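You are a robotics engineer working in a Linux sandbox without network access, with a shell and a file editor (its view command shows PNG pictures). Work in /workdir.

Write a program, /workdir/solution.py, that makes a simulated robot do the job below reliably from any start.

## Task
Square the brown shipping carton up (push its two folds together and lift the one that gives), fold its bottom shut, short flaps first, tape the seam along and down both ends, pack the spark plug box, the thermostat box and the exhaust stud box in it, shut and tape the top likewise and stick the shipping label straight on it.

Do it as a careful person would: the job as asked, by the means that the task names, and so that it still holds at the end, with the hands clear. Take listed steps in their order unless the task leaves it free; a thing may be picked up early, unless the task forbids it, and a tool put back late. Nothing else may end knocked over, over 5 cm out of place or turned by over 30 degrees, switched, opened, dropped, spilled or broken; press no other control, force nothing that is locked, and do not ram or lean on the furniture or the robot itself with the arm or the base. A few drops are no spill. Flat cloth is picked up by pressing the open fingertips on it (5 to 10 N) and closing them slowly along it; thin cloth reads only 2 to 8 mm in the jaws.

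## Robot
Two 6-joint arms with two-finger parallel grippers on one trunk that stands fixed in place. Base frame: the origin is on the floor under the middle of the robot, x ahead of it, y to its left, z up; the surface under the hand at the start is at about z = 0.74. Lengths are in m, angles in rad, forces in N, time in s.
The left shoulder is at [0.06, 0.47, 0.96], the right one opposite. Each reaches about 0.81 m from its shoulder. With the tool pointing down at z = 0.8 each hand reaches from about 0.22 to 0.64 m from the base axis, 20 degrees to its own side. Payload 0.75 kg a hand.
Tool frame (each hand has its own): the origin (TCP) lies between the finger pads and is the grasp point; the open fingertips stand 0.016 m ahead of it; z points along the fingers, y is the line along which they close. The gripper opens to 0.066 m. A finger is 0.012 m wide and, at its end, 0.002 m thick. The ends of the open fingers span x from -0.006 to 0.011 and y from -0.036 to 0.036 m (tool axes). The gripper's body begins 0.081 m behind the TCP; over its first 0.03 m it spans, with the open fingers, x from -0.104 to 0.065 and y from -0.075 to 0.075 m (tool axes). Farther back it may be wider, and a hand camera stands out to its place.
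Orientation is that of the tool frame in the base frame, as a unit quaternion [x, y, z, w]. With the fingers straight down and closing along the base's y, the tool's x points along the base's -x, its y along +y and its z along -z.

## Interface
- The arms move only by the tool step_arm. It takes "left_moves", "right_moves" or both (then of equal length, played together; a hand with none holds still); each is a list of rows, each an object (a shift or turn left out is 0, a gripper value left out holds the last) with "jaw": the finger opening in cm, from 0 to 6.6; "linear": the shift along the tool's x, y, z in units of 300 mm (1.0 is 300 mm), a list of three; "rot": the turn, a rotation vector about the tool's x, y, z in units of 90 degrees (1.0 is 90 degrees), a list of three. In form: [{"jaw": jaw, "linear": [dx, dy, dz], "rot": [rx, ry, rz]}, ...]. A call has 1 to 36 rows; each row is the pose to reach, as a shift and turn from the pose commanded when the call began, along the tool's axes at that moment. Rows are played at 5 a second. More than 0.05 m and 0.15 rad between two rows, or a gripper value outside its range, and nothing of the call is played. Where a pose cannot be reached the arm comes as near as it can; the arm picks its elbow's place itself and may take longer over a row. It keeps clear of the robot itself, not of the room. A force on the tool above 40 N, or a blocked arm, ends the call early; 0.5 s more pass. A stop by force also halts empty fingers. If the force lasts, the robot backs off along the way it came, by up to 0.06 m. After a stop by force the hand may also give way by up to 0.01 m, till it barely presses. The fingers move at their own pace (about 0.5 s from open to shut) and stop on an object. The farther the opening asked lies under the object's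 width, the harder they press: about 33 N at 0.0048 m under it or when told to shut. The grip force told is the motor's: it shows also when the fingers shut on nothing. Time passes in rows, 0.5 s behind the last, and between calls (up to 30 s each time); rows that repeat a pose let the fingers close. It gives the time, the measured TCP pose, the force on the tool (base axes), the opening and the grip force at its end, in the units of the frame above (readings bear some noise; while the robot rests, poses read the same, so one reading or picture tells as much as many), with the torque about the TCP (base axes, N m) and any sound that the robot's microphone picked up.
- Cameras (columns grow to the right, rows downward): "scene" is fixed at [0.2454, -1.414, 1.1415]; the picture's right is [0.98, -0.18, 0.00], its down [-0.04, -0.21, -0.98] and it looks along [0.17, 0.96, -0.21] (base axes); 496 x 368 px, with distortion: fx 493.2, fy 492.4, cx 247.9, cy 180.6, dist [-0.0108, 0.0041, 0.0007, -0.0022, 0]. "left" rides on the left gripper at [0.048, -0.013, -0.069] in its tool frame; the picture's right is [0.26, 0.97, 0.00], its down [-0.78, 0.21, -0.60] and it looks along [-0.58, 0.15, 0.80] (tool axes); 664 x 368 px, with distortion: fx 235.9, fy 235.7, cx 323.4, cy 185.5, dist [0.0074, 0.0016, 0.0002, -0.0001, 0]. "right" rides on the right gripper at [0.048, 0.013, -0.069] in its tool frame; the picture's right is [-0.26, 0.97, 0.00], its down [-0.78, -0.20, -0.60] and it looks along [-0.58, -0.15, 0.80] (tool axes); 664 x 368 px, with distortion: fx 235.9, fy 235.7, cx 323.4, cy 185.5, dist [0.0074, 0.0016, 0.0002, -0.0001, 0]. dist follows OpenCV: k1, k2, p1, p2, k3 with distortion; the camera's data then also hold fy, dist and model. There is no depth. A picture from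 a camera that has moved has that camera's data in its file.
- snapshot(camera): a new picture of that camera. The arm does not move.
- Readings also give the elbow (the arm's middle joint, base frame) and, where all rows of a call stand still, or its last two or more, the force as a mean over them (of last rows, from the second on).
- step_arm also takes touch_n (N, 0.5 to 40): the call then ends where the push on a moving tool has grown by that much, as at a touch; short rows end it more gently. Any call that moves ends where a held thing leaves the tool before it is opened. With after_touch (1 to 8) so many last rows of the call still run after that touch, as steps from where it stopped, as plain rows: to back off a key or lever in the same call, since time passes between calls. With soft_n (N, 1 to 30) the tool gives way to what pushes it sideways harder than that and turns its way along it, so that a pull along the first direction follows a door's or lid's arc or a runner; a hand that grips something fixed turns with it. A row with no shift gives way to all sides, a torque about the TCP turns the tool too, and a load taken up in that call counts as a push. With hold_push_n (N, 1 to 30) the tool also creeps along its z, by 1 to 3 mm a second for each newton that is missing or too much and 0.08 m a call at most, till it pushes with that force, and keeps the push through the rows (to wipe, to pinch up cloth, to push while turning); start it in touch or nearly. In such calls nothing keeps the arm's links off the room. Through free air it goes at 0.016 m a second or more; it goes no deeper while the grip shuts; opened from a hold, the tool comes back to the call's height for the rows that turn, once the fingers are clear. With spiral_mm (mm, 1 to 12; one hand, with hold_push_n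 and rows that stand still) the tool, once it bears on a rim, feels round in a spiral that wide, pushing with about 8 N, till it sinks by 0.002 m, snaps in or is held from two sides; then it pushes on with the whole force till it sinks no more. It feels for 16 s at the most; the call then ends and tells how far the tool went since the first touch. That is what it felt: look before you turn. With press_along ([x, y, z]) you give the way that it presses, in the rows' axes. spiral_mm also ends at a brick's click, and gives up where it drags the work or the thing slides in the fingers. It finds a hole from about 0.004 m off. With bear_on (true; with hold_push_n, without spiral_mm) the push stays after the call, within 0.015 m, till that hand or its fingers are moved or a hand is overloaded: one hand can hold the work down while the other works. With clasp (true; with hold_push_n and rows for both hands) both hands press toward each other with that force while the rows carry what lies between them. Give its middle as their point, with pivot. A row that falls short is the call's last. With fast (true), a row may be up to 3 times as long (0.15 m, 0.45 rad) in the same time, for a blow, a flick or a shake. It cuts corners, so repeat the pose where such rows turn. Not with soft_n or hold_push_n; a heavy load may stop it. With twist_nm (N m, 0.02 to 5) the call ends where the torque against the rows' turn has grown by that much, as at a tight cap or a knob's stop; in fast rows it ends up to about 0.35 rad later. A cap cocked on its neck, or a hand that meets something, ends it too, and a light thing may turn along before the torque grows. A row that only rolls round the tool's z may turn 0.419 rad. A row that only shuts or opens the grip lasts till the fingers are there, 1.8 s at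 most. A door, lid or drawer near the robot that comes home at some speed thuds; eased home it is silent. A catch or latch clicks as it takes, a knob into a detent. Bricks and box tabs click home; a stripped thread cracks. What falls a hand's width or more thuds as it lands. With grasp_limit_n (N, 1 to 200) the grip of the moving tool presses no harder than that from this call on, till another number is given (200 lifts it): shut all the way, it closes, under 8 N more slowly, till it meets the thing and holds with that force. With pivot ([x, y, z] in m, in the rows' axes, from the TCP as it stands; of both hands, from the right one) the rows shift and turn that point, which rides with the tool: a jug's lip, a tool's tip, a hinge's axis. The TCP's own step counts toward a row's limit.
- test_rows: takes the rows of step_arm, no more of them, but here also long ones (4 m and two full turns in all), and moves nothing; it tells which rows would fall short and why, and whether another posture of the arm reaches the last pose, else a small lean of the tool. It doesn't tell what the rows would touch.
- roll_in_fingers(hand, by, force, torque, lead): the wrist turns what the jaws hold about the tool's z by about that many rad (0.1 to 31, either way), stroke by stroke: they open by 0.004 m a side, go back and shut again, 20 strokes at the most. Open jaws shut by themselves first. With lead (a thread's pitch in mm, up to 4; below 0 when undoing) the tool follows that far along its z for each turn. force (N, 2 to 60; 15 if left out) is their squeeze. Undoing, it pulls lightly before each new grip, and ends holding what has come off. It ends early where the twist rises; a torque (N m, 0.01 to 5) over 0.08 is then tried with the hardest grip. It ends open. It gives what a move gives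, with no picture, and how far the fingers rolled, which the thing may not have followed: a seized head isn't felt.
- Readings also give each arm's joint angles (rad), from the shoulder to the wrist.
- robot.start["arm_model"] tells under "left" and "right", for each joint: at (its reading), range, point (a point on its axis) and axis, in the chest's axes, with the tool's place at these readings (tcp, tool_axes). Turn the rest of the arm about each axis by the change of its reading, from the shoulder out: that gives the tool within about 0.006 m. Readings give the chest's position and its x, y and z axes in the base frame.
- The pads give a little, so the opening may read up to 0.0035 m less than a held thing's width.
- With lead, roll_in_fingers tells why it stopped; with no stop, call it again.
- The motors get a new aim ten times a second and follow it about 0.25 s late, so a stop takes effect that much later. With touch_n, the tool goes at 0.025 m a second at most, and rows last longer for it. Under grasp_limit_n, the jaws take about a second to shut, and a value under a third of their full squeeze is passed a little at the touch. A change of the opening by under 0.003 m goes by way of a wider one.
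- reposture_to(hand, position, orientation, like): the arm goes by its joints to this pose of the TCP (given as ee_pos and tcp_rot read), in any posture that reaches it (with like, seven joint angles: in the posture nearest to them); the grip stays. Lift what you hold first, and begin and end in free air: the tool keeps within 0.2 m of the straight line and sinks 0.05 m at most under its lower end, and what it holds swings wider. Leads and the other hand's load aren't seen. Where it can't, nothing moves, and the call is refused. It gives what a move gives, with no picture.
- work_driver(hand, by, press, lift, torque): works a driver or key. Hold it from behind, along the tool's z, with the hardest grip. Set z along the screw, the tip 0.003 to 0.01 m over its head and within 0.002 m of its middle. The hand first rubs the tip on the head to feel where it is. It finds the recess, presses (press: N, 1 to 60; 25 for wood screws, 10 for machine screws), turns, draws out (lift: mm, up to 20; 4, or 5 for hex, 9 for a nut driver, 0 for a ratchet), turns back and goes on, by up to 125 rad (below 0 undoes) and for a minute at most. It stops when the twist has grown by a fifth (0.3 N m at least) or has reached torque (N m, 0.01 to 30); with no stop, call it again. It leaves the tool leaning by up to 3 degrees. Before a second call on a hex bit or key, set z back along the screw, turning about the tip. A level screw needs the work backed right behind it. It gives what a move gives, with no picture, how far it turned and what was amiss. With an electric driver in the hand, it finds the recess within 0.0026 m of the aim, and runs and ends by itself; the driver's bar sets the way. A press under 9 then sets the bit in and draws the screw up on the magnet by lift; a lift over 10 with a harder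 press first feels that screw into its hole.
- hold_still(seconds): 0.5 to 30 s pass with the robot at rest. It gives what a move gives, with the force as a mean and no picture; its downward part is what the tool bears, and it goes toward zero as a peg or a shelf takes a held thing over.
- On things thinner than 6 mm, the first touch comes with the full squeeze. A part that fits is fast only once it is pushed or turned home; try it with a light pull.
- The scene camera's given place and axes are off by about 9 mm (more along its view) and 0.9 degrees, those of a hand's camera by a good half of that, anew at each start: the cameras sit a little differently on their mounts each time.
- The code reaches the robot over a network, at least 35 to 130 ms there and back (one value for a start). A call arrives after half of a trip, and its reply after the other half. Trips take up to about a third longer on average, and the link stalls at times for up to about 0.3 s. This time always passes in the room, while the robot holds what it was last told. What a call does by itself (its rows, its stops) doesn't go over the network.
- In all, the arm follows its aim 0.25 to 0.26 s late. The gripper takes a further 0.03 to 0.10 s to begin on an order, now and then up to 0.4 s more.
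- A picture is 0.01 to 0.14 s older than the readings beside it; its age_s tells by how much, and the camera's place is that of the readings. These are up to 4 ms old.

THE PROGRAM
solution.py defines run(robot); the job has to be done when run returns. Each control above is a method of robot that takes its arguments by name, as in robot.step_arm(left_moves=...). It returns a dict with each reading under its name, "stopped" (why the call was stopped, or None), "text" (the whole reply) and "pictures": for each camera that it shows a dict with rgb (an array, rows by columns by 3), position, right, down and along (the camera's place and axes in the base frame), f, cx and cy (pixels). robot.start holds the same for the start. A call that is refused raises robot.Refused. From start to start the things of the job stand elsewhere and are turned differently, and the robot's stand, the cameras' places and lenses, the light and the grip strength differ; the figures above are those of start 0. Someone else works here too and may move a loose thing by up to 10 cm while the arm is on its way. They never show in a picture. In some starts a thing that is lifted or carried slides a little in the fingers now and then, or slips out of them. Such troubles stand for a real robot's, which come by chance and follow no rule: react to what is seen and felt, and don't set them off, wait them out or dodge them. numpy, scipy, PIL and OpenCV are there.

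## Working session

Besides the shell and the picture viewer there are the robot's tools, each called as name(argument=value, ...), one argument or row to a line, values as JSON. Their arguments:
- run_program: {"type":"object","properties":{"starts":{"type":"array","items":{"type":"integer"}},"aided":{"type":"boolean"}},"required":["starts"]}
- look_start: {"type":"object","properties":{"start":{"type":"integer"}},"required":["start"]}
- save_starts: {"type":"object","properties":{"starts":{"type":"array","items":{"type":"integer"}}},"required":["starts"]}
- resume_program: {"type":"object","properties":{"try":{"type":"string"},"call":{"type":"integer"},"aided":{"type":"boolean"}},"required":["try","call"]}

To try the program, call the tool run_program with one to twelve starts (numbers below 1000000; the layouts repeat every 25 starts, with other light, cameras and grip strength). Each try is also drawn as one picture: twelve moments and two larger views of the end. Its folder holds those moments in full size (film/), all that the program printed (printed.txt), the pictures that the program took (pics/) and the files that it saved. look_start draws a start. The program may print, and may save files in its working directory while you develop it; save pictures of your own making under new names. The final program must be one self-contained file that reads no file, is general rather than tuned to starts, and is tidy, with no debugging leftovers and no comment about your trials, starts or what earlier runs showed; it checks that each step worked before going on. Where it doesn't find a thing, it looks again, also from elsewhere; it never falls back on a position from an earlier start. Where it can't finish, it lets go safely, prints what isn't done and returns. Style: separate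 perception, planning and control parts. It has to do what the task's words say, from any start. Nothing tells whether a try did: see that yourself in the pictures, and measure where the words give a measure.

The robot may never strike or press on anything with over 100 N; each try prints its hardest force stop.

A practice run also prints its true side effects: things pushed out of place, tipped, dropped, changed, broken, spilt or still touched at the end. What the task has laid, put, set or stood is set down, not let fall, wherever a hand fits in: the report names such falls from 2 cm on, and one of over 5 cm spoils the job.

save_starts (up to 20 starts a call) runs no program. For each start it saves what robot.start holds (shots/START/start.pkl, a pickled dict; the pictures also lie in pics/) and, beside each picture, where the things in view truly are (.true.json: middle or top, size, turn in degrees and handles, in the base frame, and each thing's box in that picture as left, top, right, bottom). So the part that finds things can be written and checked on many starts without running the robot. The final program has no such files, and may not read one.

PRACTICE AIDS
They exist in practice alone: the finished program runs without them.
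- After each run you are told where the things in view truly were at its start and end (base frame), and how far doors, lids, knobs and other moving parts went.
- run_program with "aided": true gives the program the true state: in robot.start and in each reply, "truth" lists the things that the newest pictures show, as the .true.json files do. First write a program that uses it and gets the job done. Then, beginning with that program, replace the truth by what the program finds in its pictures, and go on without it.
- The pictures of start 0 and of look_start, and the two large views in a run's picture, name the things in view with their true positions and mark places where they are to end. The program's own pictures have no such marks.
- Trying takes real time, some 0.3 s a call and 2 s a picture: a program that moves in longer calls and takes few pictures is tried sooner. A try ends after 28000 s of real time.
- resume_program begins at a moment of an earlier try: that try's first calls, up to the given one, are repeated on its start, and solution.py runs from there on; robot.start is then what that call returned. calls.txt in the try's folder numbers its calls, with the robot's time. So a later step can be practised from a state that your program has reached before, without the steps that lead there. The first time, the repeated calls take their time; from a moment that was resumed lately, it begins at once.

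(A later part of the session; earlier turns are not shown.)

```bash
cd /workdir; cat src/p_job.py
```

```text
# =============================================================================
# The job
# =============================================================================

class Job:
    """The steps of the job. Each looks before it acts and checks its result, so that it can be tried again."""

    def __init__(self, robot):
        self.world = World()
        self.pilot = Pilot(robot, self.world)
        self.lookout = Lookout(self.pilot, self.world)
        self.left, self.right = self.arms = self.pilot.arms
        self.squaring_station = self.folding_station = self.taping_station = self.gun_home = None
        self.manoeuvres, self.packed = [], []
        self.squeeze = 0.022

    def steps(self):
        closing = [("fold the short flaps", self.fold_short_flaps), ("fold the long flaps", self.fold_long_flaps),
                   ("tape the seam", self.tape_seam)]
        return [("look over the table", self.lay_out), ("square the carton up", self.square_up),
                ("stand the carton up", self.stand_up), *((f"{what} of the bottom", step) for what, step in closing),
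                ("turn the carton over", self.turn_over), ("spread the top flaps", self.splay),
                *((f"pack the {name}", partial(self.pack, name)) for name in PACKING),
                *((f"{what} of the top", step) for what, step in closing), ("stick the label on", self.stick_label)]

    def insist(self, step, tries=4):
        for left in reversed(range(tries)):
            try:
                return step()
            except Failure as trouble:
                note("TROUBLE", trouble, where())
                self.withdraw()
                if not left:
                    raise

    def withdraw(self):
        """Draw the hands away from whatever they were doing."""
        self.pilot.halt()
        self.lookout.in_doubt = True
        for arm in self.arms:
            with suppress(Failure):
                self.pilot.retreat([arm], 0.04, 0.03)

    # ---- making room

    def lay_out(self):
        self.lookout.survey()
        world, arms = self.world, self.arms
        self.gun_home = world.gun
        self.taping_station, taping = plan_taping_station(arms, world.table, world.furniture)
        self.folding_station, folding = plan_folding_station(arms, world.table, world.fixtures, self.taping_station)
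        self.squaring_station, squaring = plan_squaring_station(arms, world.table, world.fixtures, self.folding_station)
        self.manoeuvres = taping + folding + squaring
        probe("survey")

    def clear_table(self, manoeuvres):
        """Put aside the boxes that are in the way of these manoeuvres."""
        for _ in range(8):
            plan = plan_clearing(self.arms, self.world, manoeuvres, self.folding_station)
            if not plan:
                return
            name, grasp, place = plan
            grasp = grasp.adapted(self.lookout.goods(name))
            if grasp:
                self.take(name, grasp)
                self.set_down(grasp.arm, place.pose @ grasp.hold, HOVER, JAW_OPEN)
                self.world.goods[name] = place
                self.world.carried = None
                probe(name)
        raise Failure("the boxes do not stay out of the way")

    def take(self, name, grasp):
        pilot, arm = self.pilot, grasp.arm
        pilot.begin({arm: [grasp.pose + HOVER * EZ, grasp.pose]}, jaws={arm: JAW_OPEN}, within=0.003)
        seen = find_goods(name, [pilot.look(arm)], self.world.table)
        probe(name, seen)
        if seen and not grasp.adapted(seen):
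            self.world.goods[name] = seen
            raise Failure(f"the {name} has been moved")
        pilot.travel({arm: grasp.pose}, SLOW, within=0.002)
        pilot.seize(arm, name, grasp.box.size[0], 0.007, JAW_OPEN)
        self.world.carried = name
        pilot.move({arm: grasp.pose + HOVER * EZ})
        arm.load = Block(grasp.hold.inverse(), grasp.box.size + 0.01).spheres

    def set_down(self, arm, pose, height, jaw):
        self.pilot.go({arm: [pose + height * EZ, pose]}, within=0.003)
        self.pilot.travel({arm: pose + 0.045 * EZ}, BRISK, within=0.002)
        self.pilot.move({arm: pose}, SLOW)
        self.pilot.grip(arm, jaw)
        self.pilot.move({arm: [pose @ Pose(-0.025 * EZ), pose + height * EZ]})

    # ---- erecting the carton

    def place_flat_carton(self):
        """Slide the flat carton to where both hands can work on it; gives its pose."""
        world, pilot, flat = self.world, self.pilot, self.lookout.calibration.carton
        for _ in range(7):
            self.clear_table(self.manoeuvres + list(slidings(self.arms, world, flat, self.squaring_station)))
            flat = self.lookout.flat_carton(flat)
            shift, turn = flat.gap(self.squaring_station)
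            if shift < 0.02 and turn < 5 * DEG:
                return flat
            plan = plan_sliding(self.arms, world, flat, self.squaring_station)
            pilot.begin(plan.ways, jaws=plan.jaws)
            self.lookout.confirm_carton(plan.ways)
            if isinstance(plan, Shifting):
                self.bear(plan, 0.008, [(1, SLOW)], rises=(0.002, 0.004))
                pilot.retreat(self.arms, 0.0, 0.05)
            else:
                arm, way = plan.arm, plan.ways[plan.arm]
                rise = (pilot.touch_table({arm: way[1]})[0] + 0.003) * EZ
                pilot.queue({arm: way[1] + rise}, SLOW)
                pilot.queue({arm: plan.push(0) + rise}, SLOW)
                pilot.move({arm: lambda share: plan.push(share) + rise}, SLOW)
                pilot.move({arm: [plan.push(1, 0.015) + rise, way[-1]]})
            flat = plan.goal
        raise Failure("the flat carton does not slide into place")

    def square_up(self):
        pilot, (left, right) = self.pilot, self.arms
        flat = self.place_flat_carton()
        plan = Squaring(self.arms, flat)
        pilot.begin(plan.ways, jaws=plan.jaws)
        self.lookout.confirm_carton([left])
        left_height, right_height = pilot.touch_table({left: plan.stop(0.011, 0), right: plan.push(0.014, 0)})
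        pilot.queue({left: plan.stop(0.001, left_height)}, CREEP)
        pilot.move({left: plan.stop(0.001, left_height - 0.002)}, CREEP)
        pilot.travel({right: plan.push(0.008, right_height + 0.008)}, CREEP, within=0.001)
        pilot.move({right: plan.push(-0.011, right_height + 0.009)}, CREEP)
        met = flat.local(right.pose(plan.LIFTING_TIP))[0] - FLAT_HALF
        probe("state", "met", round(met, 4), round(left_height, 4), round(right_height, 4))
        felt = Squaring(self.arms, flat @ Pose((met, 0, right_height)))
        self.squeeze += 0.003
        pilot.move({right: felt.push(-self.squeeze, 0.019)}, CREEP / 2)
        probe("state", "squeezed")
        for start, end in pairwise(vec(6, 20, 45, 75, 94) * DEG):
            pilot.move({left: plan.stop(0.001, left_height + 0.002 * min(1.5, end) - 0.001, end),
                        right: span(partial(felt.lift, squeeze=self.squeeze), start, end)}, SLOW)
            probe("state", "lift")
        pilot.queue({right: span(lambda lean: felt.lift(94 * DEG, lean=lean), 0, 31 * DEG)}, SLOW)
        pilot.move({right: felt.bend(0)}, CREEP)
        pilot.queue({left: plan.ways[left][-1]})
        for stage in range(5):
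            pilot.move({right: span(felt.bend, stage, stage + 1)}, SLOW)
            probe("state", "bend")
        pilot.retreat([right], 0.0, 0.06)
        if self.lookout.carton(Squaring.result(flat)).skew < 50 * DEG:
            raise Failure("the carton has not stayed open")

    def stand_up(self):
        pilot, carton = self.pilot, self.lookout.known_carton()
        plan = plan_standing(self.arms, self.world.fixtures, carton, self.folding_station)
        arm, way = plan.arm, plan.ways[plan.arm]
        pilot.begin(plan.ways, jaws=plan.jaws)
        self.lookout.confirm_carton([arm])
        pilot.travel({arm: way[1]}, SLOW, within=0.002)
        pilot.queue({arm: plan.hold(0)}, SLOW, jaws={arm: 0.012})
        pilot.seize(arm, "flap", BOARD, 0.0025, plan.jaws[arm])
        probe("state", "pinched", arm.name, arm.opening)
        try:
            pilot.move({arm: plan.hold})
            pilot.move({arm: plan.hold(1) - 0.013 * EZ}, CREEP)
            probe("state", "stood")
        finally:
            pilot.grip(arm, 0.04)
        pilot.move({arm: way[-1]})
        if not self.lookout.carton(plan.carton_at(1).resting()).upright:
            raise Failure("the carton does not stand")

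    # ---- moving it between the hands

    def bear(self, plan, squeeze, legs, rises=()):
        """Clasp the carton, take it through the plan's stages, each leg at its speed, and let go.
        Fingertips that start on the table first rise off it, where they would jam."""
        gap, start = self.pilot.clasp(plan, squeeze), 0
        rises = {arm: (rise - min(0, arm.lag[2])) * EZ for arm, rise in zip(self.arms, rises)}

        def pose(arm, stage):
            return plan.clasp(arm, stage, gap) + rises.get(arm, 0)
        probe("state", "clasped", round(gap, 4))
        self.pilot.queue({arm: pose(arm, 0) for arm in rises}, CREEP)
        for end, speed in legs:
            self.pilot.move({arm: span(partial(pose, arm), start, end) for arm in self.arms}, speed)
            probe("state", "borne")
            start = end
        self.pilot.move({arm: plan.ways[arm][-1] + rises.get(arm, 0) for arm in self.arms}, SLOW)

    def bring_to(self, station, within=0.02, work=None):
        """Carry the upright carton to a station, unless it is there or the work can be done where it is; gives the carton."""
        for _ in range(3):
            carton = self.lookout.known_carton()
            shift, turn = station_of(carton).gap(station)
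            if max(shift, 0.2 * turn) < within or work and work(self.arms, carton).merit(self.world.things) > 0.3:
                return carton
            plan = carrying(self.arms, carton, station)
            self.pilot.begin(plan.ways, jaws=plan.jaws)
            self.lookout.confirm_carton([self.left])
            self.bear(plan, 0.01, [(1, SLOW)])
            self.lookout.carton(plan.cartons[-1].resting())
        raise Failure("the carton does not follow the hands")

    def turn_over(self):
        plan = turning_over(self.arms, self.bring_to(self.taping_station, 0.03), self.folding_station)
        self.pilot.begin(plan.ways, jaws=plan.jaws)
        self.lookout.confirm_carton([self.left])
        self.bear(plan, 0.016, [(1, SLOW), (5, BRISK), (6, CREEP)])
        if self.lookout.carton(plan.cartons[-1].turned_over().resting()).flaps[1].min() < 75 * DEG:
            raise Failure("the carton has not turned over")

    # ---- flaps

    def swing_flaps(self, plan, start, end, rounds=0):
        paths = {arm: span(partial(plan.push, arm), start, end) for arm in self.arms}
        self.pilot.press(paths, rounds) if rounds else self.pilot.move(paths, SLOW)
        probe("state", "swing", round(end / DEG))

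    def reach_flaps(self, plan):
        self.pilot.begin(plan.ways, jaws=plan.jaws)
        self.lookout.confirm_carton([self.left])
        self.pilot.travel({arm: way[1] for arm, way in plan.ways.items()}, BRISK, within=0.002)

    def fold_short_flaps(self):
        carton = self.bring_to(self.folding_station, 0.03, ShortFolding)
        plan = ShortFolding(self.arms, carton)
        self.reach_flaps(plan)
        self.pilot.queue({arm: plan.push(arm, 0) for arm in self.arms}, SLOW)
        self.swing_flaps(plan, 0, np.pi / 2, 2)
        self.swing_flaps(plan, np.pi / 2, plan.OVERBEND, 2)
        self.swing_flaps(plan, plan.OVERBEND, 70 * DEG)
        self.pilot.retreat(self.arms, 0.06, 0.0)
        self.lookout.carton(Carton(carton.pose, np.pi / 2, carton.flaps).folded(np.pi / 2, carton.flaps[0, 0]))

    def fold_long_flaps(self):
        carton = self.bring_to(self.folding_station, 0.03)
        plan = LongFolding(self.arms, carton)
        self.reach_flaps(plan)
        for start, end in pairwise((plan.start, 0, 100 * DEG, 40 * DEG)):
            self.swing_flaps(plan, start, end)
        self.pilot.retreat(self.arms, 0.0, 0.04)
        if self.lookout.carton(carton.folded(np.pi / 2, 40 * DEG)).flaps[0].min() < 25 * DEG:
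            raise Failure("a long flap has sprung open")

    def splay(self):
        carton = self.bring_to(self.folding_station)
        plan = Splaying(self.arms, carton)
        self.reach_flaps(plan)
        self.pilot.queue({arm: plan.push(arm, 0) for arm in self.arms}, SLOW)
        self.swing_flaps(plan, 0, plan.OVERBEND, 1)
        self.swing_flaps(plan, plan.OVERBEND, -30 * DEG)
        self.pilot.retreat(self.arms, 0.0, 0.05)
        if self.lookout.carton(carton.folded(0, plan.REST)).flaps[0, ::2].max() > -35 * DEG:
            raise Failure("a long flap has not stayed out")

    # ---- packing

    def pack(self, name):
        world = self.world
        box = self.lookout.goods(name)
        plan = plan_packing(self.arms[:1], box, name, world.carton, world.obstacles(box))
        if not plan:
            self.clear_table(self.manoeuvres)
            raise Failure(f"the {name} could not be packed from where it was")
        grasp, pose = plan
        self.take(name, grasp)
        self.set_down(grasp.arm, pose, 0.16, box.size[0] + 0.008)
        del world.goods[name]
        world.carried = None
        seen = find_goods(name, [self.pilot.look(grasp.arm)], world.table, 2 * BOARD)
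        probe(name, seen, "packed")

    # ---- taping

    def tape_seam(self):
        plan = Taping(self.arms, self.bring_to(self.taping_station, 0.015))
        self.take_gun(plan)
        try:
            self.lay_tape(plan)
        finally:
            self.return_gun()
        cover, tails = self.lookout.tape()
        note("TAPE", cover, tails)

    def take_gun(self, plan):
        pilot, arm = self.pilot, self.right
        pose = self.lookout.gun() @ Taping.GRIP
        pilot.go({arm: [pose @ Pose(-0.06 * EZ), pose]}, jaws={arm: 0.044}, bend=plan.postures[arm][1])
        pilot.look(arm)
        pilot.travel({arm: pose}, SLOW, within=0.001)
        pilot.seize(arm, "tape gun's handle", 0.022, 0.004, 0.044)
        pilot.move({arm: pose + 0.06 * EZ}, SLOW)
        arm.load, self.gun_home, self.world.gun = GUN.at(Taping.GRIP.inverse()), self.world.gun, None

    def return_gun(self):
        pilot, arm, pose = self.pilot, self.right, self.gun_home @ Taping.GRIP
        pilot.begin({arm: [pose + 0.07 * EZ, pose]}, BRISK, bend=arm.bend)
        pilot.move({arm: pose + 0.04 * EZ}, SLOW)
        with suppress(Blocked):
            pilot.move({arm: pose + 0.001 * EZ}, CREEP / 2, touch_n=15)
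        probe("state", "gun down", (arm.pose.p - pose.p).round(3))
        pilot.grip(arm, 0.044)
        self.world.gun = self.gun_home
        pilot.move({arm: arm.aim @ Pose(-0.05 * EZ)}, SLOW)

    def lay_tape(self, plan):
        pilot, (left, right) = self.pilot, self.arms
        pilot.go({right: plan.ways[right]}, BRISK, within=0.002)
        plan = Taping(self.arms, self.world.carton, self.lookout.gun_in_hand(plan))
        pilot.go({left: plan.ways[left]}, within=0.002)
        pilot.move({left: plan.hold_flaps(0)}, SLOW)
        pilot.grip(left, 0.04)
        pilot.press({left: span(plan.hold_flaps, 0, -0.003)}, 3)
        self.world.carton = self.world.carton.folded(np.pi / 2, np.pi / 2)
        pilot.travel({right: plan.roller(*plan.START)}, SLOW, within=0.002)
        pilot.heard = ""
        x, _ = self.roll(plan, plan.UP)
        plan = self.follow_carton(plan, x - plan.ON_THE_WALL)
        self.roll(plan, plan.ONTO_THE_TOP)
        pilot.retreat([left], 0.03, 0.02)
        pilot.go(plan.steadying.ways, jaws=plan.steadying.jaws, within=0.002)
        pilot.press({left: span(plan.steady, 0.02, 0)}, 3)
        self.roll(plan, plan.ALONG, SLOW)
        for _ in range(3):
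            reached, height = self.roll(plan, plan.OVER_THE_EDGE)
            x, z, lean = plan.OVER_THE_EDGE[-1]
            if reached < x - 8:
                break
            plan = self.follow_carton(plan, -12)
        while height > 3 - plan.TAIL and z > -plan.TAIL:
            z -= min(12, height + plan.TAIL)
            _, height = self.roll(plan, [(x, z, lean)])
        self.roll(plan, plan.CUT + plan.AWAY[:1])
        pilot.move({right: plan.roller(*plan.AWAY[1])})
        pilot.retreat([left], 0.0, 0.03)

    def follow_carton(self, plan, shift):
        """The plan for a carton that the roller has pushed along by so many mm."""
        self.world.carton = carton = self.world.carton.moved(self.world.carton.pose @ Pose(shift / 1000 * EX))
        return Taping(self.arms, carton, plan.grip)

    def roll(self, plan, stations, speed=CREEP):
        """Take the roller through stations, steering it back onto the seam; gives where it has got to, in mm."""
        for station in stations:
            aside = 0.8 * np.clip(self.right.lag @ plan.top.R[:, 1], -0.012, 0.012)
            self.pilot.move({self.right: plan.roller(*station) + aside * plan.top.R[:, 1]}, speed)
            probe("roller", plan, station)
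        return 1000 * plan.top.local((self.right.pose @ plan.grip.inverse()).p)[::2]

    # ---- the label

    def stick_label(self):
        pilot, world = self.pilot, self.world
        peeling, plan = plan_labelling(self.arms, world, self.lookout.label_on_feeder())
        holder, wiper, way = peeling.arm, plan.wiper, peeling.ways[peeling.arm]
        pilot.begin(peeling.ways, jaws=peeling.jaws, within=0.002)
        pilot.look(holder)
        pilot.travel({holder: way[1]}, SLOW, within=0.001)
        pilot.grip(holder, 0.0)
        pilot.move({holder: way[2:]}, CREEP)
        pilot.look(holder)
        holder.load = Block(peeling.hold.inverse() @ Pose(-0.02 * EZ), LABEL.size + 0.04 * EZ).spheres
        pilot.go(plan.ways, BRISK, jaws=plan.jaws, within=0.001)
        pilot.look(holder)
        pilot.look(wiper)
        pilot.move({holder: [plan.lay(-0.022, 0.045), plan.lay(-0.031, 0.025), plan.lay(-0.035, 0.008)]}, CREEP)
        pilot.travel({wiper: plan.wipe(0.035, 0.015)}, within=0.002)
        pilot.move({wiper: plan.wipe(0.035, -0.003)}, CREEP)
        pilot.move({wiper: plan.wipe(0.01, -0.003)}, CREEP)
        holder.load = Spheres()
        pilot.move({holder: plan.lay(-0.035, 0.012)}, CREEP, jaws={holder: 0.008})
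        pilot.queue({holder: plan.lay(-0.07, 0.016)}, CREEP)
        pilot.move({holder: plan.ways[holder][-1]})
        pilot.move({wiper: plan.wipe(-0.044, -0.003)}, CREEP)
        pilot.move({wiper: [plan.wipe(-0.044, 0.02), plan.wipe(0.11, 0.08)]})
        probe("label", find_label(self.lookout.watch(plan.spot.p, [wiper], 0.22, dip=85 * DEG), plan.spot), plan.spot)
        pilot.begin({})
```

```bash
cd /workdir; cat src/a_head.py src/a_shape.py src/f_world.py src/h_plan.py
```

```text
"""Erect, tape, pack, close and label a shipping carton with two arms.

Parts: geometry and kinematics, perception, planning, control, and the job's steps.
Lengths are in metres and angles in radians, in the robot's base frame.
"""
import re
from contextlib import suppress
from functools import cached_property, lru_cache, partial
from itertools import islice, pairwise, product

import cv2
import numpy as np
from scipy.ndimage import binary_fill_holes, map_coordinates
from scipy.optimize import least_squares
from scipy.sparse.csgraph import dijkstra
from scipy.spatial.transform import Rotation

# =============================================================================
# Geometry
# =============================================================================

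DEG = np.pi / 180
EX, EY, EZ = np.eye(3)
TABLE = 0.74

# The carton: inside length and width, board, the creases' distance from its middle, flaps.
LENGTH, WIDTH, BOARD = 0.22, 0.15, 0.0035
LONG_CREASE, SHORT_CREASE, FLAP, SLOT = 0.0507, 0.0468, 0.0763, 0.003


def vec(*values):
    return np.array(values, float)


def unit(v):
    v = np.asarray(v, float)
    return v / np.linalg.norm(v)


def wrap(angle, period=2 * np.pi):
    return (angle + period / 2) % period - period / 2


def rot_x(a):
    c, s = np.cos(a), np.sin(a)
    return np.array([[1, 0, 0], [0, c, -s], [0, s, c]])


def rot_y(a):
    c, s = np.cos(a), np.sin(a)
    return np.array([[c, 0, s], [0, 1, 0], [-s, 0, c]])


def rot_z(a):
    c, s = np.cos(a), np.sin(a)
    return np.array([[c, -s, 0], [s, c, 0], [0, 0, 1]])


def rot(vector):
    return cv2.Rodrigues(np.array(vector, float))[0]


def rot_vector(matrix):
    return Rotation.from_matrix(matrix).as_rotvec()


def axes(z, x=None, y=None):
    """The frame with this z whose x (or y) is nearest to the one given."""
    z = unit(z)
    y = unit(np.cross(z, np.cross(y, z) if x is None else x))
    return np.column_stack([np.cross(y, z), y, z])


def heading(v):
    return np.arctan2(v[1], v[0])


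def direction(azimuth, dip=0.0):
    return vec(np.cos(azimuth) * np.cos(dip), np.sin(azimuth) * np.cos(dip), -np.sin(dip))


class Pose:
    """A rigid placement; calling it maps local points to the outer frame."""

    def __init__(self, p=(0, 0, 0), R=None):
        self.p = np.array(p, float)
        self.R = np.eye(3) if R is None else R

    def __call__(self, points):
        return np.asarray(points, float) @ self.R.T + self.p

    def __matmul__(self, other):
        return Pose(self(other.p), self.R @ other.R)

    def __add__(self, shift):
        return Pose(self.p + shift, self.R)

    def __sub__(self, shift):
        return Pose(self.p - shift, self.R)

    def inverse(self):
        return Pose(-self.p @ self.R, self.R.T)

    def local(self, points):
        return (np.asarray(points, float) - self.p) @ self.R

    def toward(self, other, share):
        turn = rot_vector(self.R.T @ other.R)
        return Pose(self.p + share * (other.p - self.p), self.R @ rot(share * turn))

    def gap(self, other):
        cosine = (np.trace(self.R.T @ other.R) - 1) / 2
        return np.linalg.norm(other.p - self.p), np.arccos(np.clip(cosine, -1, 1))

    @property
    def yaw(self):
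        return heading(self.R[:, 0])


def on_table(x, y, yaw, height=0.0):
    return Pose((x, y, TABLE + height), rot_z(yaw))


def stride(a, b):
    shift, turn = a.gap(b)
    return max(shift, turn * TURN_RADIUS)


def polyline(poses):
    marks = np.cumsum([0] + [stride(a, b) + 1e-9 for a, b in zip(poses, poses[1:])])

    def path(share):
        at = np.interp(share * marks[-1], marks, np.arange(len(poses)))
        k = min(int(at), len(poses) - 2)
        return poses[k].toward(poses[k + 1], at - k)
    return path


def span(function, start, end):
    """The path along which a function's argument goes from start to end."""
    return lambda share: function(start + share * (end - start))


class Failure(Exception):
    """A step of the job could not be done."""


CUBE = np.mgrid[0:2, 0:2, 0:2].reshape(3, -1).T - 0.5
CUBE_EDGES = np.array([p for p in product((-3, -1, 1, 3), repeat=3) if np.abs(p).sum() > 6]) / 6


class Block:
    """A cuboid: the pose of its middle and its size."""

    def __init__(self, pose, size):
        self.pose, self.size = pose, np.array(size, float)

    @property
    def corners(self):
        return self.pose(CUBE * self.size)

    @property
    def edges(self):
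        return self.pose(CUBE_EDGES * self.size)

    def at(self, pose):
        return Block(pose @ self.pose, self.size)

    @property
    def spheres(self):
        """Spheres that roughly fill it."""
        radius = np.clip(self.size.min() / 2, 0.002, 0.01)
        steps = [np.linspace(-1, 1, int(np.ceil(side / 0.035)) + (side > 0.01)) * max(0, side / 2 - radius) for side in self.size]
        return Spheres([(*point, radius) for point in product(*steps)]).at(self.pose)

    def hides(self, eye, points):
        """Whether it stands between the eye and each of the points."""
        start = self.pose.local(eye)
        run = self.pose.local(points) - start + 1e-12
        near, far = np.sort([(-self.size / 2 - start) / run, (self.size / 2 - start) / run], axis=0)
        return np.maximum(near.max(-1), 0) < np.minimum(far.min(-1), 0.97)

    def distance(self, points):
        out = np.abs(self.pose.local(points)) - self.size / 2
        return np.linalg.norm(np.maximum(out, 0), axis=-1) + np.minimum(out.max(-1), 0)


class Spheres:
    """Spheres, as rows of x, y, z and radius, that together cover a thing."""

    def __init__(self, *rows):
        self.rows = np.vstack([np.zeros((0, 4)), *rows])
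        self.centres, self.radii = self.rows[:, :3], self.rows[:, 3]

    def at(self, pose):
        return Spheres(np.column_stack([pose(self.centres), self.radii]))

    def distance(self, points):
        return (np.linalg.norm(points[..., None, :] - self.centres, axis=-1) - self.radii).min(-1)

    def gaps(self, obstacles):
        return np.array([(obstacle.distance(self.centres) - self.radii).min() for obstacle in obstacles])


def standing(place, size):
    return Block(on_table(*place, size[2] / 2), size)


def cylinder(x, y, radius, *heights):
    return np.array([vec(x, y, z) + radius * direction(a) for z in heights for a in np.arange(0, 360, 15) * DEG])


class Carton:
    """The carton about its middle: x along its length, z along the tube. Its walls 0 to 3 face -y, +x, +y and -x;
    skew is the angle between the first two, and flaps holds the folding angles at the +z end and at the -z end."""

    def __init__(self, pose, skew=np.pi / 2, flaps=np.zeros((2, 4))):
        self.pose, self.skew, self.flaps = pose, skew, np.array(flaps, float)

    def wall(self, k):
        """The middle of a wall's inner face: x along it, y inward, z along the tube."""
        across = vec(np.cos(self.skew), np.sin(self.skew), 0)
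        middle = (-across * WIDTH, EX * LENGTH, across * WIDTH, -EX * LENGTH)[k] / 2
        return self.pose @ Pose(middle, rot_z(k // 2 * np.pi + k % 2 * self.skew))

    def flap(self, k, end=0, angle=None):
        """The middle of a flap's crease: x along it, y out of the flap's inner face, z toward its edge."""
        angle = self.flaps[end, k] if angle is None else angle
        crease = Pose(EZ * (SHORT_CREASE if k % 2 else LONG_CREASE), rot_x(-angle))
        return self.wall(k) @ Pose(R=rot_y(np.pi * end)) @ crease

    def panels(self):
        """The four walls, then the flaps of both ends, as Blocks."""
        spans, heights = (LENGTH, WIDTH) * 2, (2 * LONG_CREASE, 2 * SHORT_CREASE) * 2
        walls = [Block(self.wall(k) @ Pose(-EY * BOARD / 2), (spans[k], BOARD, heights[k])) for k in range(4)]
        return walls + [Block(self.flap(k, end) @ Pose((0, -BOARD / 2, FLAP / 2)), (spans[k] - 2 * SLOT, BOARD, FLAP))
                        for end in (0, 1) for k in range(4)]

    def moved(self, pose):
        return Carton(pose, self.skew, self.flaps)

    def folded(self, short, long):
        return Carton(self.pose, self.skew, [(long, short) * 2, self.flaps[1]])

    def resting(self, gap=0.0):
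        """Lowered or raised until it rests on the table."""
        return self.moved(self.pose + (TABLE + gap - min(panel.corners[:, 2].min() for panel in self.panels())) * EZ)

    def turned_over(self):
        """The same carton, described with its ends swapped."""
        return Carton(self.pose @ Pose(R=rot_x(np.pi)), np.pi - self.skew, self.flaps[::-1, [2, 1, 0, 3]])

    @property
    def upright(self):
        return self.pose.R[2, 2] > 0.9

    @property
    def top(self):
        return self.pose @ Pose((LONG_CREASE + BOARD) * EZ)



class World:
    """What is known of the things on the table. The tape gun is not listed while held, nor a box once packed."""

    def __init__(self):
        self.table = self.leaflet = self.feeder = self.gun = self.carton = self.carried = None
        self.goods = {}

    @property
    def furniture(self):
        return ROBOT_STAND + [FEEDER.at(self.feeder), LABEL.at(self.feeder)] + ([self.leaflet] if self.leaflet else [])

    @property
    def fixtures(self):
        """The things that are to stay where they are."""
        return self.furniture + ([GUN.at(self.gun)] if self.gun else [])

    @property
    def things(self):
        return self.fixtures + list(self.goods.values())

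    def obstacles(self, but=None, carton=None):
        if not self.carton:
            return ROBOT_STAND + UNSEEN
        goods = [box for name, box in self.goods.items() if box is not but and name != self.carried]
        return [TABLE_TOP, *self.fixtures, *(carton or self.carton).panels(), *goods]

# =============================================================================
# Planning
# =============================================================================

def pointing(azimuth, dip, roll=0.0):
    """Tool axes with z along azimuth and dip; at roll 0 the camera is on the lower or near side."""
    return rot_z(azimuth) @ rot_y(np.pi / 2 + dip) @ rot_z(roll)


def tips_at(point, R):
    """The tool pose that has the middle between the fingertips at a point."""
    return Pose(point - R @ FINGERTIP, R)


def rest_pose(chain):
    return Pose(chain.shoulder + vec(0.27, -0.04 * chain.side, 0.1), pointing(-0.2 * chain.side, 85 * DEG))


def viewpoint(chain, target, distance, R):
    """The tool pose with these axes from which the camera sees the target just past the fingertips."""
    sight = R @ unit((-0.3, 0.1 * chain.side, 0.95))
    return Pose(target - distance * sight - R @ CAMERA_MOUNT[chain.name].p, R)


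def plan_view(arm, target, distance, obstacles, azimuth=None, dip=68 * DEG):
    """A tool pose with room to spare that sees the target from about this far, by default from the arm's own side."""
    azimuth = heading(target - arm.chain.shoulder) if azimuth is None else azimuth
    changes = product((0, 0.25, -0.25, 0.5, -0.5, 0.9, -0.9), (0, 0.17, -0.17, 0.35, -0.35), (0, 0.6, -0.6), (0, 0.04, -0.04, 0.09))
    for turn, tilt, roll, back in sorted(changes, key=lambda change: np.abs(change) @ (1, 1.3, 1.5, 7)):
        pose = viewpoint(arm.chain, target, distance + back, pointing(azimuth + turn, dip + tilt, roll))
        if room(arm, [pose], obstacles, least_ease=2 * DEG) > 0.04:
            return pose
    raise Failure(f"the {arm.name} hand cannot look at {np.round(target, 2)}")


def calibration_poses(chain, target, count):
    """Reachable views of the target whose joint angles differ as much as they can, in a short order."""
    toward = heading(target - chain.shoulder)
    options = []
    for turn in (-0.6, -0.3, 0, 0.3, 0.6):
        for dip in vec(55, 70, 85, 100, 115) * DEG:
            for roll in (-2.4, -1.6, -0.8, 0, 0.8, 1.6, 2.4):
                for distance in (0.27, 0.37):
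                    pose = viewpoint(chain, target, distance, pointing(toward + turn, dip, roll))
                    q = chain.solve(pose)
                    steep = (pose @ chain.mount()).p[2] - target[2] > 0.7 * distance
                    if (q is not None and steep and 0.4 < q[4] < 1.9 and abs(q[3]) < 1.2 and q[2] > 0.6
                            and pose.p[2] > TABLE + 0.17 and 0.25 < pose.p[0] < 0.5):
                        options.append((q * vec(2, 2, 2, 1.5, 1.5, 0.6), pose))
    chosen = options[:1]
    while options and len(chosen) < count:
        chosen.append(max(options, key=lambda o: min(np.linalg.norm(o[0] - c[0]) for c in chosen)))
    return [pose for _, pose in sorted(chosen, key=lambda o: o[0][5])]
```

```bash
cd /workdir; cat src/m_ctrl.py src/n_look.py
```

```text
# =============================================================================
# Control
# =============================================================================

ROW_TIME, ROWS_A_CALL = 0.2, 36
FAST, BRISK, SLOW, CREEP = 0.2, 0.12, 0.06, 0.025
TURN_RADIUS, LEAST_BEND = 0.3, 0.07


class Blocked(Failure):
    """A move was stopped or fell short."""


class Arm:
    """One arm's aim and the command that leads its soft, sticking joints there."""

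    def __init__(self, name, start):
        self.name = name
        self.chain = Chain(name, start)
        self.read(start)
        self.jaw = JAW_OPEN
        self.load, self.held_width = Spheres(), None
        self.lead = np.array([[-2.5, -50, -7, -3, -3.5, -2], [2.5, 11, 7, 3, 3.5, 2]]) * 1e-3
        self.sent = self.read_pose
        self.aim_where_it_is()

    def read(self, reply):
        self.reading = six(reply[self.name + "_joint angles"])
        self.read_pose = Pose(reply[self.name + "_ee_pos"], Rotation.from_quat(reply[self.name + "_tcp_rot"]).as_matrix())
        self.force = np.array(reply[self.name + "_wrist_force"])
        self.opening = reply[self.name + "_gripper_width"]

    def aim_where_it_is(self):
        self.queued = self.sent
        self.goal = self.reading.copy()
        self.sense = np.zeros(6)

    @property
    def pose(self):
        return self.chain.tool(self.reading + self.chain.errors[:6])

    @property
    def joints(self):
        return self.goal + self.chain.errors[:6]

    @property
    def aim(self):
        return self.chain.tool(self.joints)

    @property
    def lag(self):
        return self.aim.p - self.pose.p

    @property
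    def has_lost_hold(self):
        return self.held_width is not None and self.opening < self.held_width / 2

    def row(self, pose, jaw):
        step = self.sent.inverse() @ pose
        return {"jaw": round(100 * jaw, 3), "linear": (step.p / 0.3).tolist(), "rot": (rot_vector(step.R) / (90 * DEG)).tolist()}

    def _lead_scale(self):
        """Lifting the shoulder takes the more lead the farther out the wrist is."""
        scale = np.ones((2, 6))
        scale[0, 1] = np.hypot(*(self.chain.links(self.goal)[1] - self.chain.shoulder)[:2])
        return scale

    def command(self, joints):
        """Take these joint angles as the aim; gives the pose to command for them."""
        goal = joints - self.chain.errors[:6]
        self.sense = np.clip(self.sense + (goal - self.goal) / 0.0012, -1, 1)
        self.goal = goal
        back, forth = self.lead * self._lead_scale()
        return self.chain.tool(goal + back + (forth - back) * (self.sense + 1) / 2) - self.chain.errors[12:]

    def learn(self, gain):
        """After a move in free air, adapt the leads to how far the joints have stayed behind."""
        behind, scale = np.clip(self.goal - self.reading, -0.03, 0.03), self._lead_scale()
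        for j in np.flatnonzero(np.abs(self.sense) > 0.9):
            way = int(self.sense[j] > 0)
            self.lead[way, j] += gain * behind[j] / scale[way, j]
            if j > 2:
                self.lead[1 - way, j] += 0.7 * gain * behind[j]

    @property
    def bend(self):
        return np.sign(self.joints[4])

    def track(self, path):
        """A path as a function from its share to joint angles. It is a Route, a Pose to reach in a straight line,
        a list of such Poses, or a function from the share to a Pose, which is joined from the present aim."""
        if isinstance(path, Route):
            return path
        if isinstance(path, (Pose, list)):
            path = polyline([self.aim] + (path if isinstance(path, list) else [path]))
        bend, offset = self.bend, self.aim.p - path(0).p
        return lambda share: self.reach(path(share) + (1 - share) * offset, bend)

    def reach(self, pose, bend):
        joints = self.chain.solve(pose, bend)
        if joints is None:
            raise Failure(f"the {self.name} arm cannot reach {np.round(pose.p, 3)}")
        return joints

    def ready_for(self, poses, bend=None):
        """Joint angles for the first pose, in a posture from which the further ones can follow."""
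        if not bend or self.chain.ease(poses, bend) == -np.inf:
            ease, bend = self.chain.best_bend(poses, self.bend)
            if ease == -np.inf:
                raise Failure(f"the {self.name} arm cannot work at {np.round(poses[0].p, 3)}")
        return self.reach(poses[0], bend)


class Controller:
    """Plays paths of true tool poses on the robot and takes its pictures."""

    def __init__(self, robot):
        self.robot = robot
        self.left, self.right = self.arms = [Arm(name, robot.start) for name in ("left", "right")]
        self.rows = []
        self.heard = ""

    def _call(self, control, **arguments):
        try:
            reply = control(**arguments)
        except self.robot.Refused as refusal:
            self.halt()
            raise Failure(str(refusal)) from None
        for arm in self.arms:
            arm.read(reply)
        self.heard += str(reply.get("heard", ""))
        return reply

    def halt(self):
        self.rows = []
        for arm in self.arms:
            arm.aim_where_it_is()

    def look(self, arm):
        self.play()
        return View(self.robot.snapshot(camera=arm.name)["pictures"][arm.name], arm.chain, arm.reading)

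    def queue(self, paths, speed=BRISK, jaws=None):
        """Add rows for paths that run together, {arm: path}, easing in and out."""
        tracks = {arm: arm.track(path) for arm, path in paths.items()}
        shares = np.linspace(0, 1, 49)
        steps = np.full(48, 1e-9)
        for arm, track in tracks.items():
            joints = np.array([track(share) for share in shares])
            if np.abs(np.diff(np.vstack([arm.joints, joints]), axis=0)).max() > 0.7:
                raise Failure(f"the {arm.name} wrist would have to flip")
            poses = [arm.chain.tool(q) for q in joints]
            steps = np.max([steps, [stride(a, b) for a, b in zip(poses, poses[1:])],
                            0.15 * np.abs(np.diff(joints, axis=0)).max(1)], 0)
        marks = np.concatenate([[0], np.cumsum(steps)])
        count = int(np.ceil(marks[-1] / (speed * ROW_TIME))) + (2 if marks[-1] > 0.012 else 0)
        pace = np.minimum(1, np.minimum(np.arange(1, count + 1) / 2, np.arange(count, 0, -1) ** 1.5 / 6))
        for arm, jaw in (jaws or {}).items():
            arm.jaw = jaw
        for share in np.interp(np.cumsum(pace) / pace.sum() * marks[-1], marks, shares):
            self._add_row({arm: self._command(arm, track(share)) for arm, track in tracks.items()})

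    def _command(self, arm, joints):
        """Rows cannot take the wrist through its straight position, so it hops over that."""
        bend = joints[4] - arm.chain.errors[4]
        joints[4] += np.copysign(max(abs(bend), LEAST_BEND), bend) - bend
        if bend * arm.goal[4] < 0:
            self._reposture(arm, joints)
        return arm.command(joints)

    def _reposture(self, arm, joints):
        self.play()
        pose = arm.sent = arm.queued = arm.command(joints)
        self._call(self.robot.reposture_to, hand=arm.name, position=pose.p.tolist(), like=np.insert(arm.goal, 2, 0).tolist(),
                   orientation=Rotation.from_matrix(pose.R).as_quat().tolist())

    def _add_row(self, commands):
        gaps = [arm.queued.gap(pose) for arm, pose in commands.items()]
        parts = 1 + int(max([max(shift / 0.049, turn / 0.148) for shift, turn in gaps], default=0))
        for k in range(parts, 0, -1):
            for arm, pose in commands.items():
                arm.queued = arm.queued.toward(pose, 1 / k)
            self.rows.append([(arm.queued, arm.jaw) for arm in self.arms])

    def play(self, **options):
        """Play the queued rows. Where the robot wrongly takes a thing to have left a hand, they go on."""
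        while self.rows:
            rows = self.rows[:ROWS_A_CALL]
            moves = {arm.name + "_moves": [arm.row(*row) for row in column] for arm, column in zip(self.arms, zip(*rows))}
            reply = self._call(self.robot.step_arm, **moves, **options)
            stop = reply["stopped"] or ""
            for arm, (pose, _) in zip(self.arms, rows[-1]):
                arm.sent = arm.read_pose if stop else pose
            slip = re.search(r"row (\d+).*left the tool", stop)
            del self.rows[:max(1, int(slip[1]) - 1) if slip else ROWS_A_CALL]
            trouble = (stop and not slip and stop or next((reply[key] for key in reply if "out of reach" in key), None)
                       or next((f"the {arm.name} hand has lost its hold" for arm in self.arms if arm.has_lost_hold), None))
            if trouble:
                self.halt()
                raise Blocked(trouble)

    def move(self, paths, speed=BRISK, jaws=None, **options):
        self.queue(paths, speed, jaws)
        self.play(**options)

    def travel(self, paths, speed=FAST, jaws=None, within=None):
        """A move through free air; with a tolerance, it is corrected until the tools are within it."""
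        self.move(paths, speed, jaws)
        for _ in range(3):
            for arm in paths:
                arm.learn(0.8 if within else 0.4)
            paths = [arm for arm in paths if within and arm.pose.gap(arm.aim)[0] > within]
            if not paths:
                break
            for arm in paths:
                behind = arm.goal - arm.reading
                arm.sense = np.where(np.abs(behind) > 0.002, np.sign(behind), arm.sense)
            self._add_row({arm: arm.command(arm.joints) for arm in paths})
            self.play()

    def press(self, paths, rounds, speed=SLOW):
        """A move against a load. The aim keeps its lead on the path, and gains as much as the tool stays behind."""
        leads = {arm: arm.aim.p - path(0).p for arm, path in paths.items()}
        self.move({arm: lambda share, arm=arm: paths[arm](share) + leads[arm] for arm in paths}, speed)
        for _ in range(rounds):
            self.move({arm: path(1) + np.clip(arm.lag, -0.025, 0.025) for arm, path in paths.items()}, CREEP)

    def grip(self, arm, jaw):
        """Set the fingers' opening, which lets go of what they hold."""
        arm.jaw, arm.load, arm.held_width = jaw, Spheres(), None
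        self._add_row({})
        self._add_row({})
        self.play()

    def seize(self, arm, what, width, within, jaw):
        """Shut the fingers on a thing of this width; if they miss it, they open again to jaw."""
        self.grip(arm, 0.0)
        if abs(arm.opening - width) > within:
            self.grip(arm, jaw)
            raise Failure(f"the fingers missed the {what}")
        arm.held_width = width


class Pilot(Controller):
    """Takes the hands from place to place, round the things of the world."""

    def __init__(self, robot, world):
        super().__init__(robot)
        self.world = world

    def go(self, ways, speed=FAST, jaws=None, within=None, bend=None):
        """Bring each arm to the first of its poses, {arm: poses}, in a posture that suits them all."""
        for arm, jaw in (jaws or {}).items():
            arm.jaw = jaw
        goals = {arm: arm.ready_for(poses, bend) for arm, poses in ways.items()}
        for stage in plan_routes(self.arms, goals, self.world.obstacles()):
            self.travel(stage, speed, within=within)

    def begin(self, ways, speed=FAST, jaws=None, within=None, bend=None):
        """Like go, with an idle arm taken out of the way."""
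        self.go({**{arm: [rest_pose(arm.chain)] for arm in self.arms}, **ways}, speed, jaws, within, bend)

    def retreat(self, arms, back, up):
        """Draw the tools back along their axes and up, or as much of that as they can."""
        for share in (1, 0.6, 0.3):
            goals = {arm: arm.aim + share * (up * EZ - back * arm.aim.R[:, 2]) for arm in arms}
            if all(arm.chain.ease([arm.aim, goal], arm.bend) > -np.inf for arm, goal in goals.items()):
                return self.move(goals)

    def touch_table(self, poses):
        """Lower the fingertips onto the table at these poses; gives how much higher than planned each met it."""
        self.travel({arm: pose + 0.014 * EZ for arm, pose in poses.items()}, BRISK, within=0.001)
        self.move({arm: pose - 0.005 * EZ for arm, pose in poses.items()}, CREEP)
        return [(arm.pose.p - pose.p)[2] for arm, pose in poses.items()]

    def clasp(self, plan, squeeze):
        """Close both hands on a thing until together they stay this far behind their aims; gives the aims' gap."""
        self.travel({arm: plan.clasp(arm, 0, 0.012) + 0.008 * EZ for arm in self.arms}, BRISK, within=0.002)
        self.queue({arm: plan.clasp(arm, 0, 0.01) for arm in self.arms}, SLOW)
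        inward, gap = unit(plan.clasp(self.left, 0, 0).p - plan.clasp(self.left, 0, 0.01).p), 0.003 - squeeze / 2
        for _ in range(6):
            self.move({arm: plan.clasp(arm, 0, gap) for arm in self.arms}, CREEP)
            missing = squeeze - (self.left.lag - self.right.lag) @ inward
            if abs(missing) < 0.0025:
                return gap
            gap -= missing / 2
        raise Failure("the carton is not between the hands")


# =============================================================================
# Looking: the hands' cameras are brought to where they see what is wanted
# =============================================================================

class Lookout:
    """Takes the pictures that keep the World up to date."""

    def __init__(self, pilot, world):
        self.pilot, self.world = pilot, world
        self.left, self.right = self.arms = pilot.arms
        self.calibration, self.in_doubt = None, False

    def look_from(self, poses):
        self.pilot.go({arm: [pose] for arm, pose in poses.items()}, jaws=dict.fromkeys(poses, JAW_OPEN))
        return [self.pilot.look(arm) for arm in poses]

    def watch(self, target, arms, distance=0.33, azimuth=None, dip=68 * DEG):
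        obstacles = self.world.obstacles() + [arm_spheres(arm, arm.joints) for arm in self.arms if arm not in arms]
        return self.look_from({arm: plan_view(arm, target, distance, obstacles, azimuth, dip) for arm in arms})

    def overview(self, roll=0.0):
        """Pictures of the whole table from above, left and right by turns."""
        return [view for y in (0.45, 0.2) for view in self.look_from(
            {arm: Pose((0.34, y * arm.chain.side - 0.07, 1.07), pointing(0, 104 * DEG, roll * arm.chain.side)) for arm in self.arms})]

    def search(self, what, find, views):
        """What a finder makes of these pictures or, failing that, of more that are taken all over the table."""
        places = [(self.left, 0.42, 0.28), (self.right, 0.45, -0.55), (self.left, 0.5, 0.05), (self.left, 0.3, 0.1),
                  (self.right, 0.5, -0.2), (self.right, 0.3, -0.2), (self.right, 0.45, 0.0)]
        found = find(views)
        while found is None and places:
            arm, x, y = places.pop(0)
            found = find(self.watch(vec(x, y, TABLE), [arm], dip=85 * DEG))
        if found is None:
            raise Failure(f"the {what} is nowhere to be seen")
        return found

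    def calibrate(self):
        """Fit the arms' errors to views of the flat carton; gives the views."""
        for roll in (0.0, 0.6, -0.6):
            self.calibration = calibration = Calibration([arm.chain for arm in self.arms])
            views = self.overview(roll)
            place = find_flat_carton(views[1::2])
            if place is None:
                continue
            calibration.places.append(place)
            for view in views[1:]:
                calibration.add(view)
            for arm in self.arms:
                target = vec(np.clip(place[0], 0.37, 0.46), max(place[1], -0.25) + 0.03 * arm.chain.side, TABLE)
                for pose in calibration_poses(arm.chain, target, 6):
                    self.pilot.begin({arm: [pose]})
                    views.append(self.pilot.look(arm))
                    calibration.add(views[-1])
                calibration.fingers.append(match_fingers([view for view in views if view.chain is arm.chain]))
            fits = calibration.solve()
            note("calibration", fits.round(2))
            good = [found.view.chain for (found, _), fit in zip(calibration.outlines, fits) if fit > 0.6]
            if min(good.count(arm.chain) for arm in self.arms) >= 4:
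                return views
        raise Failure("the flat carton is not seen well enough")

    def survey(self):
        world, views = self.world, self.calibrate()
        near = self.look_from({self.left: Pose((0.36, 0.22, 1.0), pointing(-20 * DEG, 100 * DEG)),
                               self.right: Pose((0.38, -0.52, 1.0), pointing(0, 108 * DEG))})
        views += near
        table = world.table = find_table(views)
        world.leaflet = find_leaflet(views, table)
        world.gun = self.search("tape gun", partial(find_gun, table=table), near[1:])
        world.feeder = self.search("label feeder", partial(find_feeder, table=table), views)
        for name in GOODS:
            world.goods[name] = self.search(name, partial(find_goods, name, table=table), views)
        world.carton = lying_carton(self.calibration.carton, 2 * DEG)

    def flat_carton(self, expected, views=None):
        """The pose of the flat carton, which should lie about as expected."""
        self.calibration.places.append(vec(*expected.p[:2], expected.yaw))
        self.world.carton = lying_carton(expected, 2 * DEG)
        flat = self.search("flat carton", lambda views: self.calibration.carton if self.calibration.relocate(views) else None,
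                           views or self.watch(expected.p, self.arms, 0.32, dip=72 * DEG))
        self.world.carton = lying_carton(flat, 2 * DEG)
        probe("flat")
        return flat

    def carton(self, *guesses):
        """The carton as it is now. It should be like one of the guesses, or as it was."""
        guesses = [*guesses, self.world.carton]
        self.world.carton = guesses[0]
        target = vec(*guesses[0].pose.p[:2], guesses[0].pose.p[2] - 0.02)
        for distance, dip in ((0.35, 62), (0.42, 72), (0.36, 50)):
            found = track_carton(self.watch(target, self.arms, distance, dip=dip * DEG), guesses, self.world.gun)
            if found:
                self.world.carton, self.in_doubt = found, False
                probe("carton")
                return found
        raise Failure("the carton is not recognised")

    def known_carton(self):
        return self.carton() if self.in_doubt else self.world.carton

    def confirm_carton(self, arms):
        """A last look before the hands touch the carton, in case somebody has moved it."""
        carton = self.world.carton
        silhouettes = carton_silhouettes([self.pilot.look(arm) for arm in arms], carton, self.world.gun)
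        probe("confirm", [np.mean(s.misfit([panel.edges for panel in carton.panels()]) > 20).round(2) for s in silhouettes])

    def goods(self, name):
        """One of the small boxes, looked at anew from close by."""
        place = self.world.goods[name].pose.p
        arm = min(self.arms, key=lambda arm: np.linalg.norm(arm.chain.shoulder - place) - 0.1 * arm.chain.side)
        box = self.search(name, partial(find_goods, name, table=self.world.table), self.watch(place, [arm], 0.25, dip=85 * DEG))
        self.world.goods[name] = box
        probe(name)
        return box

    def gun(self):
        views = self.watch(self.world.gun((-0.15, 0.04, 0)), [self.right], 0.3, azimuth=0.0, dip=104 * DEG)
        self.world.gun = self.search("tape gun", partial(find_gun, table=self.world.table), views)
        probe("gun")
        return self.world.gun

    def gun_in_hand(self, plan):
        """The tool's pose in the frame of the gun that it holds."""
        expected = self.right.pose @ plan.grip.inverse()
        views = self.watch(expected((-0.08, 0.04, 0)), [self.left], 0.3, azimuth=plan.top.yaw, dip=50 * DEG)
        gun = track_gun(views[0], expected)
        probe("held gun", gun, expected)
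        return (gun or expected).inverse() @ self.right.pose

    def tape(self):
        """The share of the upper seam that is taped, and how far the tape runs down each end."""
        carton = self.carton()
        obstacles, yaw = self.world.obstacles(), carton.pose.yaw
        views = self.look_from({arm: plan_view(arm, carton.top((-0.1 * arm.chain.side, 0, -0.03)), 0.22, obstacles, azimuth, 60 * DEG)
                                for arm, azimuth in zip(self.arms, (yaw, yaw + np.pi - 0.4))})
        return measure_tape(views, carton)

    def label_on_feeder(self):
        world = self.world
        views = self.watch(world.feeder(LABEL.pose.p), [self.left], 0.24, dip=75 * DEG)
        world.feeder = self.search("label feeder", partial(find_feeder, table=world.table), views)
        label = self.search("label", partial(find_label, expected=world.feeder @ LABEL.pose), views)
        probe("label", label)
        return label
```

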